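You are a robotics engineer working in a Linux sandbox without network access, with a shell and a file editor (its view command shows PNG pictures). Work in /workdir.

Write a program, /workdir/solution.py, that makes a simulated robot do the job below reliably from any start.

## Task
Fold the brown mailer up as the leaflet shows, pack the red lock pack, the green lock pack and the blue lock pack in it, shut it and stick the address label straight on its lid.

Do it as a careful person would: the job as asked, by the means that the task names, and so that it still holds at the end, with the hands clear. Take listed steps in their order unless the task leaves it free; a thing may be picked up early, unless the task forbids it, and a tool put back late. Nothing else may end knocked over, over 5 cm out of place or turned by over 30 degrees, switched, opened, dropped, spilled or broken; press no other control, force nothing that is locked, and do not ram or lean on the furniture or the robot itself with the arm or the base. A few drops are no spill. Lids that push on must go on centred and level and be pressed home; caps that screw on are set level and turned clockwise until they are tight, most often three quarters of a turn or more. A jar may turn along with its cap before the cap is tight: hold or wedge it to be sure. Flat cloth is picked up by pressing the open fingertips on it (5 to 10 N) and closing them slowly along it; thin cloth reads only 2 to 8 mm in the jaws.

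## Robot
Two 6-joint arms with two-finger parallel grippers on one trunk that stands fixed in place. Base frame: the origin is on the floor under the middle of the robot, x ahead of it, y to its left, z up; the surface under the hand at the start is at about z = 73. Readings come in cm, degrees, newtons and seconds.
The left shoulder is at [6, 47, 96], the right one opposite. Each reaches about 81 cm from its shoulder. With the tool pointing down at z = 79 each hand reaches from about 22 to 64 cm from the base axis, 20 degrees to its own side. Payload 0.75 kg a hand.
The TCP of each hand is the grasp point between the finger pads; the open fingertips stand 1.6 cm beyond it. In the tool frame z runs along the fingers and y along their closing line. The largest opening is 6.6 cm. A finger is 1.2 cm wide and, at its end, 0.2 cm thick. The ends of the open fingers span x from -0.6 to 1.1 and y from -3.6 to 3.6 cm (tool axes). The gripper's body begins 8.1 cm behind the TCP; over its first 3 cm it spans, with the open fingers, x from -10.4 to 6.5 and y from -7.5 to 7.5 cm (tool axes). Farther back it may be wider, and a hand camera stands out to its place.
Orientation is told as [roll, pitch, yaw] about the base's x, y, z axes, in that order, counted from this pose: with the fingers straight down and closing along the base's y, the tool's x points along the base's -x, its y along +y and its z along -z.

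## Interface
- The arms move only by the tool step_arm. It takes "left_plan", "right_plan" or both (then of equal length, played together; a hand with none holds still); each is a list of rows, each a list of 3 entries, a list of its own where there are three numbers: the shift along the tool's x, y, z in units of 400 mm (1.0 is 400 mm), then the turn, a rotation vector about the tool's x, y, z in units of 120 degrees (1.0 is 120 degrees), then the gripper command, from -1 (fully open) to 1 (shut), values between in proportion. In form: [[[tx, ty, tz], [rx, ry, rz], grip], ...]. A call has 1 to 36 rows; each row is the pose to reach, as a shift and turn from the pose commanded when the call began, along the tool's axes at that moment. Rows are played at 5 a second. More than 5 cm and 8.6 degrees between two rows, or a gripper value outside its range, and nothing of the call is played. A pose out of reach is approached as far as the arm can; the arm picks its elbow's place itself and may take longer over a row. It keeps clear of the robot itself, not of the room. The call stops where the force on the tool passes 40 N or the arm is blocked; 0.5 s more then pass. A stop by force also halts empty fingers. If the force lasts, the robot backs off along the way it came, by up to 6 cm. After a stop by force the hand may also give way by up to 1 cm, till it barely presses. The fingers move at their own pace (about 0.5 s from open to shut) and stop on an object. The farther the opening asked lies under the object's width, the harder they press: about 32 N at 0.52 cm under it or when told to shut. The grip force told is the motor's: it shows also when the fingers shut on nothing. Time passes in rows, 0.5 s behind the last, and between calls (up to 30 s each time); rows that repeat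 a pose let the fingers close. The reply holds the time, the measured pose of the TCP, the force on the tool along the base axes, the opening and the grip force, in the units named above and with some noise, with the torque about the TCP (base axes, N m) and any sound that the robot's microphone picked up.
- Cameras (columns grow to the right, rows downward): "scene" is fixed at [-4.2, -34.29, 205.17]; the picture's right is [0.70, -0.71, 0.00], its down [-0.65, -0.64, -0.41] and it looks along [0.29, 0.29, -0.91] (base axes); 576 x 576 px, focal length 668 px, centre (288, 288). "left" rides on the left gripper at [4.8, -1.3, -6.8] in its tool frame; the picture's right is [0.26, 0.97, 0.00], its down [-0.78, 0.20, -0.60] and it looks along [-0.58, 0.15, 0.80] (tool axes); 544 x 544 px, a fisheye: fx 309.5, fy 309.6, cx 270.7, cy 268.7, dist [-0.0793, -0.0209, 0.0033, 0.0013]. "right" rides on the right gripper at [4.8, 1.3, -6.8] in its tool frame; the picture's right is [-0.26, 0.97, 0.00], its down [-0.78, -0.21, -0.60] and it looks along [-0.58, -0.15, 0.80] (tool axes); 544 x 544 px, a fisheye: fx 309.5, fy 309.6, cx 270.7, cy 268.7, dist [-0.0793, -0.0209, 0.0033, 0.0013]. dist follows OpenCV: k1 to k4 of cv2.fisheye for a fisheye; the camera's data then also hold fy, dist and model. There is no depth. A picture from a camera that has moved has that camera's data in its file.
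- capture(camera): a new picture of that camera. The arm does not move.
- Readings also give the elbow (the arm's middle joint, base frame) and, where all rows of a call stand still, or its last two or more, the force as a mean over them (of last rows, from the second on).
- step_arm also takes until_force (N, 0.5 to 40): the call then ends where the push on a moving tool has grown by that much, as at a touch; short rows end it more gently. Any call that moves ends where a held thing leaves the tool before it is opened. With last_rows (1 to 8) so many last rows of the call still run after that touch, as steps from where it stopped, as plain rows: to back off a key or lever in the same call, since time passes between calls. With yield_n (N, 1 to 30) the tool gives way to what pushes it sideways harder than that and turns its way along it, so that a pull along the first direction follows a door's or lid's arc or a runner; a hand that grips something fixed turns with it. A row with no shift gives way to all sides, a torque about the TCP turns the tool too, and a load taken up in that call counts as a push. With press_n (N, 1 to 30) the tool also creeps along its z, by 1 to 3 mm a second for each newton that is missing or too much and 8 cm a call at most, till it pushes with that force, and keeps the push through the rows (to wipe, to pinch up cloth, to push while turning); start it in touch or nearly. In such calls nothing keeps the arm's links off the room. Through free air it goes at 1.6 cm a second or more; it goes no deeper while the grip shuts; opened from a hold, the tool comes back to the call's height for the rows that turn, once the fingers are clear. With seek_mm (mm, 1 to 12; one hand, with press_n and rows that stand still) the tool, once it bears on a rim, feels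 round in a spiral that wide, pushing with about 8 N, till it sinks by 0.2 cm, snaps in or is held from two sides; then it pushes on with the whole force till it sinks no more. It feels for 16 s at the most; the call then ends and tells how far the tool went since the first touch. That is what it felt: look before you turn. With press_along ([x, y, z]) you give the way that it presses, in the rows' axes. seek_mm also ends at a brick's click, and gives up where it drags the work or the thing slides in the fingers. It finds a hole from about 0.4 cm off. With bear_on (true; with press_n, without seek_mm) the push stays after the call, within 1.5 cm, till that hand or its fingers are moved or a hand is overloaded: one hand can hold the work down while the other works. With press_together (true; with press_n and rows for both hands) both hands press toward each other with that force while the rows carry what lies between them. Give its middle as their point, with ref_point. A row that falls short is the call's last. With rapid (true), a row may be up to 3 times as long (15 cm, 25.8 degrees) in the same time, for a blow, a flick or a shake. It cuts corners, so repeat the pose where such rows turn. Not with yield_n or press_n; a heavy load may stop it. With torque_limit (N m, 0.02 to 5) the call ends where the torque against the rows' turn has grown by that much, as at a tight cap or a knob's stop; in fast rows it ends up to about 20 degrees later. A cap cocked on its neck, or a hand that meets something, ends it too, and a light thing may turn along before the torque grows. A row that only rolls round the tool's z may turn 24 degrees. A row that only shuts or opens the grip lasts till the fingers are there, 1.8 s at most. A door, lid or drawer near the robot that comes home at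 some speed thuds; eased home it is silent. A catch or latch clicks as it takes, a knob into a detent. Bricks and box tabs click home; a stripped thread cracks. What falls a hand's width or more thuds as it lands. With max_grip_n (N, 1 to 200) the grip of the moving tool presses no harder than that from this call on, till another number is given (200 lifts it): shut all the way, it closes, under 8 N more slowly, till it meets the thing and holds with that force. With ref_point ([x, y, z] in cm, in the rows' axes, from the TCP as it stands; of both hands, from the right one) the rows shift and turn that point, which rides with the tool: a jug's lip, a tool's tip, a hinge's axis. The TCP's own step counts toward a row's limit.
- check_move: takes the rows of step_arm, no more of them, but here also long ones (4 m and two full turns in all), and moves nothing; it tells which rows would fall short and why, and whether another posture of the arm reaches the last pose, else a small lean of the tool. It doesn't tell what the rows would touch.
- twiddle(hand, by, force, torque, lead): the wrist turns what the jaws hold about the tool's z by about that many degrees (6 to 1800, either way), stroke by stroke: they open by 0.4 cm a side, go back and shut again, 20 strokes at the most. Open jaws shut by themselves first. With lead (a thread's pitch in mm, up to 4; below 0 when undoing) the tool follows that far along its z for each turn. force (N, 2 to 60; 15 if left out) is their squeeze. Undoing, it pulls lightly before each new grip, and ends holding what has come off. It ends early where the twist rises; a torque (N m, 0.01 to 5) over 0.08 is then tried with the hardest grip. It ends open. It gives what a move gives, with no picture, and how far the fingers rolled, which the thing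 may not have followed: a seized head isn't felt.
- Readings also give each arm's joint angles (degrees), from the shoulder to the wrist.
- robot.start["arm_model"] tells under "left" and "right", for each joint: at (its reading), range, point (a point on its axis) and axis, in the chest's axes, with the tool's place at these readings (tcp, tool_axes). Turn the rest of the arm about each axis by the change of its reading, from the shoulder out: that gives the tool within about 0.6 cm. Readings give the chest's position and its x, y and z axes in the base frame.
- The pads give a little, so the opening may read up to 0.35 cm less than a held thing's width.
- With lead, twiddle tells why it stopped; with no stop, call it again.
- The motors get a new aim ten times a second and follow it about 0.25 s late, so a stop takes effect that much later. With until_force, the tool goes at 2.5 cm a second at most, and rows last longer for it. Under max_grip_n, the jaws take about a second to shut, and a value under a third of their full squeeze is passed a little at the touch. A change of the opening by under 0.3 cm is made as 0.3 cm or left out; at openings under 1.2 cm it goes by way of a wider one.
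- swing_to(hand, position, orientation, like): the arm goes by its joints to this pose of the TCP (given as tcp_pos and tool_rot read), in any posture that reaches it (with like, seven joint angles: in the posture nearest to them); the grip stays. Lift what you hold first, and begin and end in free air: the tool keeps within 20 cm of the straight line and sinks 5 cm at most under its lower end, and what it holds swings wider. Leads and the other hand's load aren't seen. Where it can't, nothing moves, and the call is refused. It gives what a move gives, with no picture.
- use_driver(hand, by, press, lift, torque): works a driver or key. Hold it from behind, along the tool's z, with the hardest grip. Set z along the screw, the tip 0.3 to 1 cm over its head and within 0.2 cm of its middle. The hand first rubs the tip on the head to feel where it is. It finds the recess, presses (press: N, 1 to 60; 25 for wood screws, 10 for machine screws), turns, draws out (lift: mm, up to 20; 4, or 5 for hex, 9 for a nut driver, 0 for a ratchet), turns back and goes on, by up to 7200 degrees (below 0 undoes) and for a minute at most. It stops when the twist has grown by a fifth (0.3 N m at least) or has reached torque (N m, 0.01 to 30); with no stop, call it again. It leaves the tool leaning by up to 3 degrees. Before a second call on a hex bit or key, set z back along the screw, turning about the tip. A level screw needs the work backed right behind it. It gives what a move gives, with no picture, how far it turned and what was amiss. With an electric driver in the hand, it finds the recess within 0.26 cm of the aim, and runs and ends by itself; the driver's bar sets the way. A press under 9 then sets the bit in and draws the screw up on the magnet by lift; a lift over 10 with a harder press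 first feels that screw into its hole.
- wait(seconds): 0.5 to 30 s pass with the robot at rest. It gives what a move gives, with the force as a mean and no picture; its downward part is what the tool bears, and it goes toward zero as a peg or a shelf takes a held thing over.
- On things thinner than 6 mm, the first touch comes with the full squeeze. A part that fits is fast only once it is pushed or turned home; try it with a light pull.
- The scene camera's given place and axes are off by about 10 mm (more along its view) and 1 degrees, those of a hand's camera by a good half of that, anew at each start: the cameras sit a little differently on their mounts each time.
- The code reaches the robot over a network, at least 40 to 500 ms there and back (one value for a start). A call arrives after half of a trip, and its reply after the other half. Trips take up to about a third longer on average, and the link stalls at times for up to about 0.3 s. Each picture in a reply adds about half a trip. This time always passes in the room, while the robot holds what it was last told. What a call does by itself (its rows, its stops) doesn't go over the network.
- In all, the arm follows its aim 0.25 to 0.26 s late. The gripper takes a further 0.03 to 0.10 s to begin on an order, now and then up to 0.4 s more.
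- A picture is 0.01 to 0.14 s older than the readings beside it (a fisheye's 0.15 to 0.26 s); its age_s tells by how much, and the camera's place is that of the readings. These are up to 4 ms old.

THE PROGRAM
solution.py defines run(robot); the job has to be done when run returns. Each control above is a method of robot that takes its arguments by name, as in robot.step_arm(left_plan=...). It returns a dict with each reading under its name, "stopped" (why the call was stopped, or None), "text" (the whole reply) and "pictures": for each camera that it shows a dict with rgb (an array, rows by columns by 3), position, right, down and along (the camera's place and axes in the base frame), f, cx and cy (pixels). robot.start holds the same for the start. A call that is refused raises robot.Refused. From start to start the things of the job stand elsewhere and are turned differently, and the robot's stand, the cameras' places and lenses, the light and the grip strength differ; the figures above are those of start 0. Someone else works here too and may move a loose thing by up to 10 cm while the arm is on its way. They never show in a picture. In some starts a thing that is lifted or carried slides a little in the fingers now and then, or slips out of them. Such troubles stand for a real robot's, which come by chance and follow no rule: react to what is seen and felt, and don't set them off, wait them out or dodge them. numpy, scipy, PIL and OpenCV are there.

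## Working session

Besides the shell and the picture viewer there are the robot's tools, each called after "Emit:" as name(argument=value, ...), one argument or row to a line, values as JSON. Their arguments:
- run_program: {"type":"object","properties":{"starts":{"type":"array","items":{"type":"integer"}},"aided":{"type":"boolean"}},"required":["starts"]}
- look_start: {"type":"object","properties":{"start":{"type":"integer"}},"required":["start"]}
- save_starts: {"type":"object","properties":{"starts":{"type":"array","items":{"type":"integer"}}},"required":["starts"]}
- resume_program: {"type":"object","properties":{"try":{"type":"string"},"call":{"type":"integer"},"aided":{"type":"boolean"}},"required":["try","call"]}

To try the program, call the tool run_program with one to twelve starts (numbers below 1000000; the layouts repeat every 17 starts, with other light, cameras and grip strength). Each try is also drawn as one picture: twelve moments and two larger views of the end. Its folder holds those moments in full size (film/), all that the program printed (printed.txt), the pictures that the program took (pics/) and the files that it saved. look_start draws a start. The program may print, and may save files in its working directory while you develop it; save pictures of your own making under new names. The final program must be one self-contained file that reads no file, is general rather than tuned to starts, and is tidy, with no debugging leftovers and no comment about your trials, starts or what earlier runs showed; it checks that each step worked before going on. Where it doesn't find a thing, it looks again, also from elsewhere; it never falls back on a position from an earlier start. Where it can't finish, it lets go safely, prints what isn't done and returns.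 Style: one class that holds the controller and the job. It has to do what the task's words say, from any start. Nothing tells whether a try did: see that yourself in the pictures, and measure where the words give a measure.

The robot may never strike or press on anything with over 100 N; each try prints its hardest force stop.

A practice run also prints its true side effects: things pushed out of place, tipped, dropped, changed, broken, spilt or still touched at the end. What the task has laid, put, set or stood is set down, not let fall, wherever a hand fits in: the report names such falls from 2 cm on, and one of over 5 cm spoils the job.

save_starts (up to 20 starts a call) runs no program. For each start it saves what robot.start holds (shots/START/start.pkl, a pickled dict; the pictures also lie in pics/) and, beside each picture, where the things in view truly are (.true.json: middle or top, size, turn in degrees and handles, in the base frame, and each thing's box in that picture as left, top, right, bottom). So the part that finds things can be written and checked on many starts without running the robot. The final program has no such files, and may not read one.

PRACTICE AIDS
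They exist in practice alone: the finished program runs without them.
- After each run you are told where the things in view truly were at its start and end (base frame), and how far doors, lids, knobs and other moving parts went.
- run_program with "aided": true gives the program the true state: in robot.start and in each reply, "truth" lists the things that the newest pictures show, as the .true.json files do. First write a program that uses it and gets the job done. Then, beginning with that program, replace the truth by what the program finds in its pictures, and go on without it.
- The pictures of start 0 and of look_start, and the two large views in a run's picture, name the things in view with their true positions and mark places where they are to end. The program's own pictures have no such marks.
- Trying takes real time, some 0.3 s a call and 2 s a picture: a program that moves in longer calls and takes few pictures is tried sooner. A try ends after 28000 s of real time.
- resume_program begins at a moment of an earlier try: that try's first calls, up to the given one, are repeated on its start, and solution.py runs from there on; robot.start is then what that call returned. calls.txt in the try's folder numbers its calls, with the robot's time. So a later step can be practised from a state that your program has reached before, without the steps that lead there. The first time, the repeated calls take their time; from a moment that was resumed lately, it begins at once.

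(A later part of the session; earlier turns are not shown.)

```bash
cd /workdir && wc -l src/*.py lib/*.py && cat mk.sh sum.sh exp/all.py final.py && cat lib/dev.py
```

```text
   138 src/00_head.py
   242 src/10_motion.py
   341 src/20_vision.py
   120 src/25_things.py
    98 src/30_hands.py
   177 src/40_packs.py
   274 src/50_fold.py
   142 src/60_shut.py
   122 src/70_label.py
   213 src/80_job.py
   114 lib/base.py
    24 lib/cam.py
    49 lib/chk.py
    99 lib/dev.py
    38 lib/dry.py
     8 lib/ed.py
    50 lib/fit0.py
  1867 lib/job.py
    27 lib/view.py
  4143 total
#!/bin/bash
# mk.sh exp.py : build a practice solution from src/ and an experiment script
cd /workdir; cat src/[0-8]*.py > lib/job.py
if [ -n "$1" ]; then { cat lib/job.py; echo; echo "import sys; sys.path.insert(0,'/workdir/lib')"; echo "from dev import launch, say, short"; cat exp/common.py "$1"; echo "UNTIL=$(( $(date +%s) + ${2:-50}*60 ))"; echo "def run(robot): launch(MailerJob,globals(),robot,script)"; } > solution.py; python3 -m py_compile solution.py; fi
#!/bin/bash
# sum.sh N : short account of all tries of run N
for d in /workdir/runs/$(printf %03d $1)_*; do echo "#### $(basename $d)"; grep -E '^==|^   !|Error|^end|side |held|stuck|  in |poor' $d/out.txt | sed 's/(the readings.*//; s/; the commanded.*//; s/the force on the tool passed its limit//; s/approached as far as the arm can: //; s/np.float64//g; s/array//g' | cut -c1-150 | awk '/^==/{printf "%s@%s ",$2,substr($3,2); last=$4" "$5; nl=1; next}{if(nl)print last; nl=0; print}'; done
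def script(j):
    steps=[f for v in j.steps().values() for f in v]; names=[f.__name__ for f in steps]
    try:
        for f in steps[names.index(j.stage)+1 if j.stage in names else 0:]:
            f(); j.mark(f.__name__)
            if f.__name__==STOP: break
    except Failed as e:
        say('FailedError',e); j.peek('scene','left','right'); j.withdraw()
    j.peek('scene','left','right')
STOP=None
"""Build the finished program from src/ without the practice lines."""
import glob,re,sys
out=[]
for line in ''.join(open(f).read() for f in sorted(glob.glob('/workdir/src/[0-8]*.py'))).split('\n'):
    if re.match(r'\s*(say\(|self\.peek\(|self\.where\(|lab\()',line): continue
    out.append(line)
text='\n'.join(out).rstrip('\n')+'\n\n\ndef run(robot):\n    MailerJob(robot).run()\n'
assert not re.search(r'\b(say|peek|where|lab)\(',text.replace('np.where(','')), re.findall(r'.*\b(?:say|peek|lab)\(.*',text)
compile(text,'solution.py','exec')
open(sys.argv[1] if len(sys.argv)>1 else '/workdir/solution.py','w').write(text)
"""Practice harness: logging, truth, resuming."""
import pickle, glob, copy, builtins, time, traceback, numpy as np
from scipy.spatial.transform import Rotation
np.set_printoptions(precision=2,suppress=True,linewidth=200)
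def say(*a):
    with open('out.txt','a') as f: builtins.print(*a,file=f)
SKIP=('at','watch','wanted','truth','trace','robot','now','panel_map','rim_panel','rim_point','rim_along','rings','log','marks')
SHORT={'front wall':'front','back wall':'back','tuck flap':'tuck','lid wing':'wing','outer wall':'outer','wall top':'top','inner wall':'inner'}
def short(n):
    n=n.replace('brown mailer ','')
    for k,v in SHORT.items(): n=n.replace(k,v)
    return n
class Proxy:
    def __init__(s,r): s.r=r; s.start=r.start; s.Refused=r.Refused; s.calls=0; s.last=None; s.job=None
    def __getattr__(s,k):
        f=getattr(s.r,k)
        def g(**kw):
            if time.time()>s.until: raise TimeoutError('real time is up')
            o=f(**kw); s.calls+=1; s.last=o
            if 'clock' in o: s.reading=o
            for t in o.get('truth') or []: s.job.truth[short(t['name'])]=t
            if k!='capture':
                extra=[l[:170] for l in o['text'].split('\n') if l.strip() and not l.startswith(('clock','left_','right_','chest','left joints','right joints','stops so'))]
                if extra and k!='check_move': say(f'   !{s.calls} [{o.get("clock")}]',*extra)
            return o
        return g
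def harness(Job,G):
    class Dev(Job):
        def __init__(s,robot):
            p=Proxy(robot); p.job=s; s.truth={}; s.log=[]; s.trace=[]; s.marks=[]; s.stage=None; s.verbose=False; s.wanted=[]; s.watch=None
            if robot.start.get('clock',0)>0:
                s.robot=p; s.now=robot.start; s.prepare_blank(); key=s.key(); best=None
                for f in sorted(glob.glob('/workdir/runs/*/marks.pkl')):
                    for k,calls,st in pickle.load(open(f,'rb')):
                        d=np.abs(k-key).max()
                        if best is None or d<=best[0]+1e-9: best=(d,calls,st,f)
                s.force={h:np.zeros(3) for h in G['SIDE']}; s.bend={h:np.zeros(6) for h in G['SIDE']}; s.__dict__.update(best[2]); p.calls=best[1]; say('resumed',round(best[0],2),best[3][14:-10],s.stage)
            else: super().__init__(p)
            for t in robot.start.get('truth') or []: s.truth[short(t['name'])]=t
        def play(s,rows,*a,**kw):
            if s.verbose:
                cmd={}
                for h in rows[0]:
                    q=s.joints(h); cmd[h]=[]
                    for r in rows: q=s.solve(h,r[h][0],q); cmd[h].append(q)
            ok=super().play(rows,*a,**kw)
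            s.check(rows)
            if s.watch: s.watch()
            if s.verbose: s.trace.append(dict(ok=ok,cmd=cmd,q={h:s.joints(h) for h in cmd},aim=dict(s.aim),sag=dict(s.sag),slack=dict(s.slack),F={h:s.now[h+'_contact_force']+s.now[h+'_torque'] for h in cmd}))
            return ok
        def lead(s,hand,pose,force):
            c=super().lead(hand,pose,force); s.wanted.append((hand,pose,G['apart'](s.aimed(hand),pose))); return c
        def check(s,rows):
            worst={}; n=len(rows[0])
            for i,(h,p,(d,a)) in enumerate(s.wanted):
                w=rows[min(i//n,len(rows)-1)][h][1]; B=s.hand_blocks(w); P=G['carry'](p,np.concatenate(B)); body=P[np.concatenate(B)[:,2]<0]
                for k,v in (('reach',d+a/5-0.15),('table',73.5-body[:,2].min()),('platform',np.minimum(19.5-P[:,0],85.2-P[:,2]).max()),('leaflet',np.minimum(P[:,0]-60.5-0.3*(P[:,2]-73),20-P[:,1]).max())):
                    if v>0: worst[h[0]+' '+k]=round(float(max(v,worst.get(h[0]+' '+k,0))),1)
            if worst: say(f'   ?{s.robot.calls}',worst)
            s.wanted=[]
        def key(s): return np.r_[s.now['clock'],s.now['left_tcp_pos'],s.now['right_tcp_pos'],s.now['left_tool_rot'],s.now['right_tool_rot']]
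        def mark(s,name):
            if 'clock' not in (s.robot.last or {'clock':0}): s.now=s.robot.wait(seconds=0.5)
            s.stage=name; say(f'== {name} @{s.robot.calls} t={s.now["clock"]} {time.strftime("%H:%M")}')
            s.marks.append((s.key(),s.robot.calls,copy.deepcopy({k:v for k,v in s.__dict__.items() if k not in SKIP})))
            pickle.dump(s.marks,open('marks.pkl','wb'))
        def picture(s,hand,tag=''):
            o=s.robot.capture(camera=hand); shot=o['pictures'][hand]
            s.log.append(dict(known={k:v['now'] for k,v in s.truth.items() if 'now' in v},cam=hand,tag=tag or s.stage,pic=shot,truth=o.get('truth'),now={k:v for k,v in s.now.items() if k not in('pictures','truth','arm_model','text')},
                state=copy.deepcopy({k:v for k,v in s.__dict__.items() if k not in SKIP})))
            return s.develop(hand,shot) if hand!='scene' else None
        def peek(s,*cams,tag=''):
            fresh={}
            for c in cams:
                s.picture(c,tag); fresh.update({short(t['name']):t for t in s.log[-1]['truth'] or []})
            b=s.truth.get('brown mailer') or dict(centre=[],yaw=-90,tilt='')
            say(f'  pic{len(s.log)-1} {tag}:',', '.join(f"{k.replace('right ','R').replace('left ','L')} {t['now']:.0f}" for k,t in fresh.items() if 'now' in t and (abs(t['now'])>0.5)),'| box',*b['centre'],b['yaw']+90,'tilt',b['tilt'])
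        def look(s,hands=('left','right'),loose=None,span=4,views=None):
            n=len(s.log); e=super().look(hands,loose,span,views); b=s.truth.get('brown mailer'); T={}
            for x in s.log[n:]: T.update({short(t['name']):t.get('now') for t in x['truth'] or []})
            err=np.r_[s.box[:2,3]-b['centre'][:2],G['heading'](s.box)-b['yaw']-90].round(1) if b and 'brown mailer' in T else ''
            say(f'  look{len(s.log)-1}',s.box[:2,3].round(1),round(G['heading'](s.box),1),'err',err,f"good {e['good'].sum()}/{len(e['good'])}",*[f"{k.replace('right ','R').replace('left ','L')} {s.fold[k]:.0f}/{T.get(k) if T.get(k) is None else round(T[k])}" for k in loose or {}])
            return e
        def true_box(s):
            b=s.truth['brown mailer']; s.box=G['on_table'](*b['centre'][:2],b['yaw']+90)
        def where(s,h,finger=0,tag=''):
            d=s.tool(h)[:3,3]-s.aimed(h)[:3,3]
            say(f'  {tag} {h[0]} tip',s.tip_at(h,finger).round(2),'miss',d.round(2),'F',np.round(s.now[h+'_contact_force']),'w',s.now[h+'_width'])
        def finish(s):
            pickle.dump(s.log,open('log.pkl','wb')); pickle.dump(s.trace,open('trace.pkl','wb')); say(f'end @{s.robot.calls} t={s.now["clock"]}')
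    return Dev
def launch(Job,G,robot,script):
    j=harness(Job,G)(robot); j.robot.until=G['UNTIL']
    try: script(j)
    except Exception: say(traceback.format_exc()[-1500:])
    finally: j.finish()
def offline(Job,e):
    """A job object in the state of a logged picture."""
    j=Job.__new__(Job); j.prepare_blank(); j.__dict__.update(copy.deepcopy(e['state'])); j.now=e['now']; return j
```

```bash
cd /workdir && cat src/00_head.py src/10_motion.py
```

```text
"""Fold the brown mailer, pack the three lock packs, shut it and label it.

Lengths are in cm and angles in degrees. A pose is a 4 x 4 matrix. The box frame lies
on the table under the middle of the mailer's base, with X toward the lid and Y to the
left. Hand poses in it are written for either hand alike, with Y toward that hand's side.
"""
import re

import cv2
import numpy as np
from scipy.ndimage import gaussian_filter, map_coordinates
from scipy.optimize import least_squares
from scipy.spatial import ConvexHull
from scipy.spatial.transform import Rotation

SIDE = {'left': 1, 'right': -1}
OTHER = {'left': 'right', 'right': 'left'}
TABLE = 73.0
CARD = 0.3
OPEN = 6.6
PACK = np.array([7.2, 4.8, 2.0])
LABEL = np.array([9.0, 6.0, 0.0])
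FEEDER = np.array([12.0, 12.0, 7.5])
COLOURS = ('red', 'green', 'blue')
JOINTS = [0, 1, 3, 4, 5, 6]
PLAY = np.array([0.14, 0.76, 0.48, 0.15, 0.2, 0.13])  # how far friction lets each joint trail
STIFFNESS = np.array([130, 500, 500, 140, 140, 60])  # of each joint, in N cm a degree
TIPS = np.array([[0.77, 3.4, 1.6], [0.77, -3.4, 1.6]])  # corners of the open fingers, in the tool frame
DOWN = np.diag([-1.0, 1.0, -1.0])
UP = np.array([0.0, 0.0, 1.0])


def turn(vector):
    return Rotation.from_rotvec(np.array(vector, float), degrees=True).as_matrix()


def turn_of(rotation):
    return Rotation.from_matrix(rotation).as_rotvec(degrees=True)


def tool_axes(angles):
    return Rotation.from_euler('xyz', angles, degrees=True).as_matrix() @ DOWN


def frame(rotation=None, origin=(0, 0, 0)):
    pose = np.eye(4)
    if rotation is not None:
        pose[:3, :3] = rotation
    pose[:3, 3] = origin
    return pose


def on_table(x, y, yaw):
    return frame(turn([0, 0, yaw]), [x, y, TABLE])


FLOOR = on_table(0, 0, 0)


def heading(pose):
    return np.degrees(np.arctan2(pose[1, 0], pose[0, 0]))


def inverse(pose):
    return frame(pose[:3, :3].T, -pose[:3, :3].T @ pose[:3, 3])


def carry(pose, points):
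    return np.asarray(points, float) @ pose[:3, :3].T + pose[:3, 3]


def unit(vectors):
    vectors = np.asarray(vectors, float)
    return vectors / (np.linalg.norm(vectors, axis=-1, keepdims=True) + 1e-12)


def between(a, b, share):
    swing = turn(share * turn_of(a[:3, :3].T @ b[:3, :3]))
    return frame(a[:3, :3] @ swing, a[:3, 3] + share * (b[:3, 3] - a[:3, 3]))


def apart(a, b):
    """Distance and angle between two poses."""
    return np.linalg.norm(a[:3, 3] - b[:3, 3]), np.linalg.norm(turn_of(a[:3, :3].T @ b[:3, :3]))


def sin(angle):
    return np.sin(np.radians(angle))


def cos(angle):
    return np.cos(np.radians(angle))


def corners(size):
    """The corners of a block that stands on the origin."""
    return np.array([[x, y, z] for x in (-0.5, 0.5) for y in (-0.5, 0.5) for z in (0, 1)]) * size


def outside(outline, points):
    """How far each point lies outside the convex hull of an outline in the plane (below 0: inside)."""
    sides = ConvexHull(outline[:, :2]).equations
    return (points[..., :2] @ sides[:, :2].T + sides[:, 2]).max(-1)


def blank_panels():
    """The flat blank. Each panel: parent, crease's distance, outward direction, outline."""
    def both(half):
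        return half + [(x, -y) for x, y in half[::-1]]

    ear = [(6.3, 9), (6.3, 14.2), (6.6, 14.45), (10.55, 14.45), (11.95, 12.1), (12.1, 9)]
    wing = [(12.5, 8.2), (13.1, 10), (14.2, 11.35), (15.6, 12.45), (17.5, 13.6), (21.1, 13.6), (23.05, 8.2)]
    inner = [(-5.7, 16.3), (-5.5, 22.55), (-4.3, 22.55), (-4.1, 22.85), (-2.2, 22.85), (-1.9, 22.55)]
    inner += [(-x, y) for x, y in inner[::-1]]
    panels = {
        'base': (None, 0, (0, 0), both([(-5.9, 9.33), (5.9, 9.33)])),
        'front': ('base', 5.9, (-1, 0), both([(-11.0, 0.01), (-12.2, 1.3), (-12.2, 9), (-5.9, 9)])),
        'back': ('base', 5.9, (1, 0), both([(5.9, 9), (12.2, 9)])),
        'lid': ('back', 12.2, (1, 0), both([(12.2, 8.2), (23.7, 8.2)])),
        'tuck': ('lid', 23.7, (1, 0), both([(23.7, 7.75), (27.4, 7.75), (28.8, 7.2), (29.35, 5.8)])),
    }
    for side, s in SIDE.items():
        for name, parent, crease, outline in (
                ('front ear', 'front', 9.0, [(-x, y) for x, y in ear]),
                ('back ear', 'back', 9.0, ear),
                ('wing', 'lid', 8.2, wing),
                ('outer', 'base', 9.33, [(-6.05, 9.33), (-6.05, 15.64), (6.05, 15.64), (6.05, 9.33)]),
                ('top', f'{side} outer', 15.64, [(-6.05, 15.64), (-5.7, 16.3), (5.7, 16.3), (6.05, 15.64)]),
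                ('inner', f'{side} top', 16.3, inner)):
            panels[f'{side} {name}'] = (parent, crease, (0, s), [(x, s * y) for x, y in outline])
    return panels


PANELS = blank_panels()
NAMES = list(PANELS)
Failed = RuntimeError  # a step could not be done


class MailerJob:
    """Drives the two arms through the job and watches the work with the hand cameras."""

    def __init__(self, robot):
        self.robot = robot
        self.now = robot.start
        self.chain, self.mount, self.sent, self.aim, self.width = {}, {}, {}, {}, {}
        self.offset = {hand: np.zeros(6) for hand in SIDE}  # true joint angles less the read ones
        self.sag = {hand: 0.2 * np.eye(6)[1] for hand in SIDE}  # where the joints rest beside their command
        self.slack = {hand: np.zeros(6) for hand in SIDE}  # the side of its play each joint is driven on
        self.force = {hand: np.zeros(3) for hand in SIDE}  # what each fingertip is meant to push with
        self.bend = {hand: np.zeros(6) for hand in SIDE}  # how far that force bends the joints
        self.mount_error = {hand: frame() for hand in SIDE}
        self.grey = {}
        self.box = on_table(28, 0, 0)
        self.fold = dict.fromkeys(NAMES, 0.0)
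        self.line = 0.0  # the y on which the mailer is worked on
        self.leftmost = 0.0  # the greatest y on which a pack is known to have the table under it
        self.packs = {}
        self.label = None  # its pose on the feeder
        self.prepare_blank()
        for hand in SIDE:
            self.chain[hand] = self.read_chain(robot.start['arm_model'][hand])
            self.mount[hand] = inverse(self.read_pose(hand)) @ self.camera_pose(robot.start['pictures'][hand])
            self.width[hand] = OPEN
            self.sent[hand] = self.read_pose(hand)
            self.aim[hand] = self.joints(hand)

    # ------------------------------------------------------------------ arms

    def read_chain(self, model):
        axes = unit(np.array(model['axis'])[JOINTS])
        chest = np.array(self.now['chest position'])
        tool = Rotation.from_matrix(np.array(model['tool_axes']).T).as_matrix()
        return dict(zero=np.array(model['at'])[JOINTS], limits=np.array(model['range'])[JOINTS],
                    points=np.array(model['point'])[JOINTS] + chest, axes=axes,
                    cross=np.array([np.cross(np.eye(3), axis) for axis in axes]),
                    tool=frame(tool, np.array(model['tcp']) + chest))

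    def forward(self, hand, joints, jacobian=False):
        chain = self.chain[hand]
        rotation, origin, points, axes = np.eye(3), np.zeros(3), [], []
        for point, axis, cross, angle in zip(chain['points'], chain['axes'], chain['cross'], joints - chain['zero']):
            points.append(rotation @ point + origin)
            axes.append(rotation @ axis)
            step = np.eye(3) + sin(angle) * cross + (1 - cos(angle)) * cross @ cross
            origin = origin + rotation @ (point - step @ point)
            rotation = rotation @ step
        pose = frame(rotation, origin) @ chain['tool']
        if not jacobian:
            return pose
        return pose, np.vstack([np.cross(axes, pose[:3, 3] - np.array(points)).T, np.transpose(axes)])

    def solve(self, hand, goal, joints=None):
        """Joint angles for a tool pose, as near to it as the arm gets with its elbow and wrist bent the usual way."""
        limits = self.chain[hand]['limits']
        low = np.maximum(limits[:, 0] + 2, [-180, -180, 12, -160, 12, -180]) + self.offset[hand]
        high = np.minimum(limits[:, 1] - 1.5, [180, 180, 180, 160, 180, 180]) + self.offset[hand]
        if joints is None:
            joints = np.array([45, 25, 85, 0, 70, 45.0])
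            twist = (inverse(self.forward(hand, joints)) @ goal)[:2, :2]
            spin = np.degrees(np.arctan2(twist[1, 0] - twist[0, 1], np.trace(twist)))
            joints[5] += spin * np.sign(self.chain[hand]['axes'][5] @ self.chain[hand]['tool'][:3, 2])
            tries = [self.solve(hand, goal, np.clip(joints + [0, 0, 0, 0, 0, lap], low, high))
                     for lap in (0, -360, 360) if abs(joints[5] + lap) < 260]
            return min(tries, key=lambda joints: np.dot(apart(self.forward(hand, joints), goal), [5, 1]))
        weight = np.array([1, 1, 1, 12, 12, 12])
        for _ in range(40):
            pose, jacobian = self.forward(hand, joints, True)
            miss = np.r_[goal[:3, 3] - pose[:3, 3], np.radians(turn_of(goal[:3, :3] @ pose[:3, :3].T))] * weight
            jacobian = jacobian * weight[:, None]
            pull = jacobian.T @ miss
            jacobian[:, ((joints <= low) & (pull < 0)) | ((joints >= high) & (pull > 0))] = 0
            step = np.degrees(np.linalg.solve(jacobian.T @ jacobian + 0.3 * np.eye(6), jacobian.T @ miss))
            joints = np.clip(joints + step * min(1, 15 / (np.abs(step).max() + 1e-9)), low, high)
            if np.abs(step).max() < 0.01:
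                break
        return joints

    def route(self, hand, way):
        """The waypoints, with more between them where a wide turn has to follow the wrist's own joints."""
        last, joints, route = (self.aimed(hand), self.width[hand]), self.aim[hand] + self.offset[hand], []
        for pose, width, force in way:
            goal = self.solve(hand, pose)
            count = int(np.abs(goal - joints)[3:].max() / 21) + 1
            for share in np.arange(1, count) / count:
                turned = self.forward(hand, joints + share * (goal - joints))[:3, :3]
                route.append((frame(turned, between(last[0], pose, share)[:3, 3]), last[1] + share * (width - last[1]), force))
            route.append((pose, width, force))
            last, joints = (pose, width), goal
        return route

    def read_pose(self, hand):
        return frame(tool_axes(self.now[hand + '_tool_rot']), self.now[hand + '_tcp_pos'])

    def joints(self, hand, pose=None):
        """The joint angles as read, refined by the finer reading of the tool's pose."""
        goal = self.read_pose(hand) if pose is None else pose
        joints = np.array(self.now[hand + '_joint angles'])[JOINTS]
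        weight = np.array([1, 1, 1, 20, 20, 20])
        for _ in range(4):
            pose, jacobian = self.forward(hand, joints, True)
            miss = np.r_[goal[:3, 3] - pose[:3, 3], np.radians(turn_of(goal[:3, :3] @ pose[:3, :3].T))] * weight
            jacobian = jacobian * weight[:, None]
            joints = joints + np.degrees(np.linalg.solve(jacobian.T @ jacobian + np.eye(6), jacobian.T @ miss))
        return joints

    def tool(self, hand):
        """Where the tool truly is."""
        return self.forward(hand, self.joints(hand) + self.offset[hand])

    def aimed(self, hand):
        """Where the tool was last meant to be."""
        return self.forward(hand, self.aim[hand] + self.offset[hand])

    def move(self, left=None, right=None, pace=3.0, touching=False, rest=0, **options):
        """Take the hands through their waypoints, each (pose, opening, force); False if that was cut short.

        In free air the way starts from the measured pose, and what is missed at its end
        corrects the estimate of the sag.
        """
        ways = {hand: way if isinstance(way, list) else [way]
                for hand, way in (('left', left), ('right', right)) if way is not None}
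        if not touching:
            self.restart(ways)
            ways = {hand: self.route(hand, way) for hand, way in ways.items()}
        last = {hand: (self.aimed(hand), self.width[hand], self.force[hand]) for hand in ways}
        rows = []
        for index in range(max(map(len, ways.values()))):
            goal = {hand: way[min(index, len(way) - 1)] for hand, way in ways.items()}
            gaps = np.array([[*apart(last[hand][0], goal[hand][0]), np.linalg.norm(goal[hand][2] - last[hand][2])]
                             for hand in ways])
            count = max(1, int(np.ceil((gaps / [pace, min(7.0, 6 * pace), 4.0]).max() - 0.02)))
            for share in np.arange(1, count + 1) / count:
                rows.append({})
                for hand in ways:
                    width, force = (a + share * (b - a) for a, b in zip(last[hand][1:], goal[hand][1:]))
                    rows[-1][hand] = self.lead(hand, between(last[hand][0], goal[hand][0], share), force), width
            last = goal
        done = self.play(rows + rows[-1:] * rest, **options)
        if not done:
            holding = {hand: (self.aimed(hand), self.width[hand], 0.8 * self.force[hand])
                       for hand in SIDE if hand not in ways and self.force[hand].any()}
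            self.restart(SIDE)
            if holding:
                self.move(**holding, touching=True)
        elif not touching:
            for hand in ways:
                miss = np.clip(self.joints(hand) - self.aim[hand], -1, 1)
                self.sag[hand] = np.clip(self.sag[hand] + 0.25 * miss * np.abs(self.slack[hand]), -2, 2)
        return done

    def restart(self, hands):
        for hand in hands:
            self.aim[hand], self.force[hand], self.bend[hand] = self.joints(hand), np.zeros(3), np.zeros(6)

    def lead(self, hand, pose, force):
        """The command that brings the tool from its last aim to this true pose, pushing with this force.

        The joints are led by what the force bends them and by their friction's play.
        """
        joints = self.solve(hand, pose, self.aim[hand] + self.offset[hand]) - self.offset[hand]
        bend = self.forward(hand, joints, True)[1].T @ np.r_[force, np.cross(1.6 * pose[:3, 2], force)] / STIFFNESS
        step = joints + bend - self.aim[hand] - self.bend[hand]
        self.slack[hand] = np.clip(self.slack[hand] + step / 0.1, -1, 1)
        self.aim[hand], self.force[hand], self.bend[hand] = joints, force, bend
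        lever = np.linalg.norm((pose[:3, 3] - 12 * pose[:3, 2] - self.chain[hand]['points'][1])[:2]) / 50
        shoulder = np.eye(6)[1] * (lever - 0.8)  # the shoulder sags and sticks more, the farther the arm reaches
        return self.forward(hand, joints + bend - self.sag[hand] - shoulder + (PLAY + 0.55 * shoulder) * self.slack[hand])

    def play(self, rows, resume=3, **options):
        """Send rows of {hand: (command, opening)}, split to the limits of step_arm; False if they were cut short.

        Card that slides between the jaws stops a call as a lost thing does, so the rows go on after such a stop.
        """
        last, steps = {hand: self.sent[hand] for hand in rows[0]}, []
        for row in rows:
            gaps = np.array([apart(last[hand], row[hand][0]) for hand in row])
            count = max(1, int(np.ceil((gaps / [4.8, 8.4]).max())))
            steps += [{hand: (between(last[hand], pose, (k + 1) / count), width) for hand, (pose, width) in row.items()}
                      for k in range(count)]
            last = {hand: row[hand][0] for hand in row}
        idle = {hand: (self.sent[hand], self.width[hand]) for hand in SIDE if hand not in last}
        for first in range(0, len(steps), 36):
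            part, plans = steps[first:first + 36], {}
            for hand in last:
                shifts = [(inverse(self.sent[hand]) @ row[hand][0], row[hand][1]) for row in part]
                plans[hand + '_plan'] = [[(shift[:3, 3] / 40).tolist(), (turn_of(shift[:3, :3]) / 120).tolist(),
                                          float(np.clip(1 - 2 * width / OPEN, -1, 1))] for shift, width in shifts]
            self.now = self.robot.step_arm(**plans, **options)
            for hand in last:
                self.sent[hand], self.width[hand] = part[-1][hand]
                if f'{hand} hand out of reach' in self.now['text']:
                    self.restart([hand])
                    self.sent[hand] = self.lead(hand, self.tool(hand), np.zeros(3))
            if self.now['stopped']:  # a stop takes the commands of both hands back to where they are
                self.sent = {hand: self.read_pose(hand) for hand in SIDE}
            lost = re.search(r'in row (\d+).*left the tool', self.now['text'])
            if lost and resume:
                rest = steps[first + int(lost[1]) - 1:]
                return (not idle or self.play([idle], resume - 1)) and self.play(rest, resume - 1, **options)
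            if self.now['stopped'] or 'out of reach' in self.now['text']:
                return False
        return True

    def go(self, left=None, right=None, within=0.25, **options):
        """Move through free air, then take up what the hands still miss."""
        ways = {hand: way if isinstance(way, list) else [way]
                for hand, way in (('left', left), ('right', right)) if way is not None}
        done = self.move(**ways, **options)
        for _ in range(2):
            off = {hand: way[-1] for hand, way in ways.items() if apart(self.tool(hand), self.aimed(hand))[0] > within}
            if done and off:
                done = self.move(**off)
        return done

    def grip(self, hand, width, **options):
        self.play([{hand: (self.sent[hand], width)}] * 3, **options)

    def tip(self, hand, point, angles, width=0.0, finger=0, place=None, force=(0, 0, 0)):
        """The waypoint that puts a fingertip on a point of the box frame (Y toward this hand's side).

        The angles are the wrist's lean toward its own side, its lean ahead and its spin. Finger -1
        is the one on the hand's own side at no spin, 1 the other, 0 the middle between them.
        """
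        s = -SIDE[hand]
        rotation = Rotation.from_euler('XYZ', np.multiply(angles, [s, 1, s]), degrees=True).as_matrix() @ DOWN
        end = [0.25, s * finger * (width / 2 + 0.1), 1.6]
        pose = frame(rotation, np.array(point, float) * [1, -s, 1] - rotation @ end)
        place = self.box if place is None else place
        return place @ pose, width, place[:3, :3] @ np.multiply(force, [1, -s, 1])

    def tip_at(self, hand, finger=0):
        """Where that fingertip is, in the same terms."""
        s = -SIDE[hand]
        end = [0.25, s * finger * (self.now[hand + '_width'] / 2 + 0.1), 1.6]
        return carry(inverse(self.box) @ self.tool(hand), end) * [1, -s, 1]

    def shifted(self, hand, shift, width=None, force=(0, 0, 0)):
        """The waypoint that lies this far, in base axes, from the last aim."""
        return frame(None, shift) @ self.aimed(hand), self.width[hand] if width is None else width, np.array(force, float)
```

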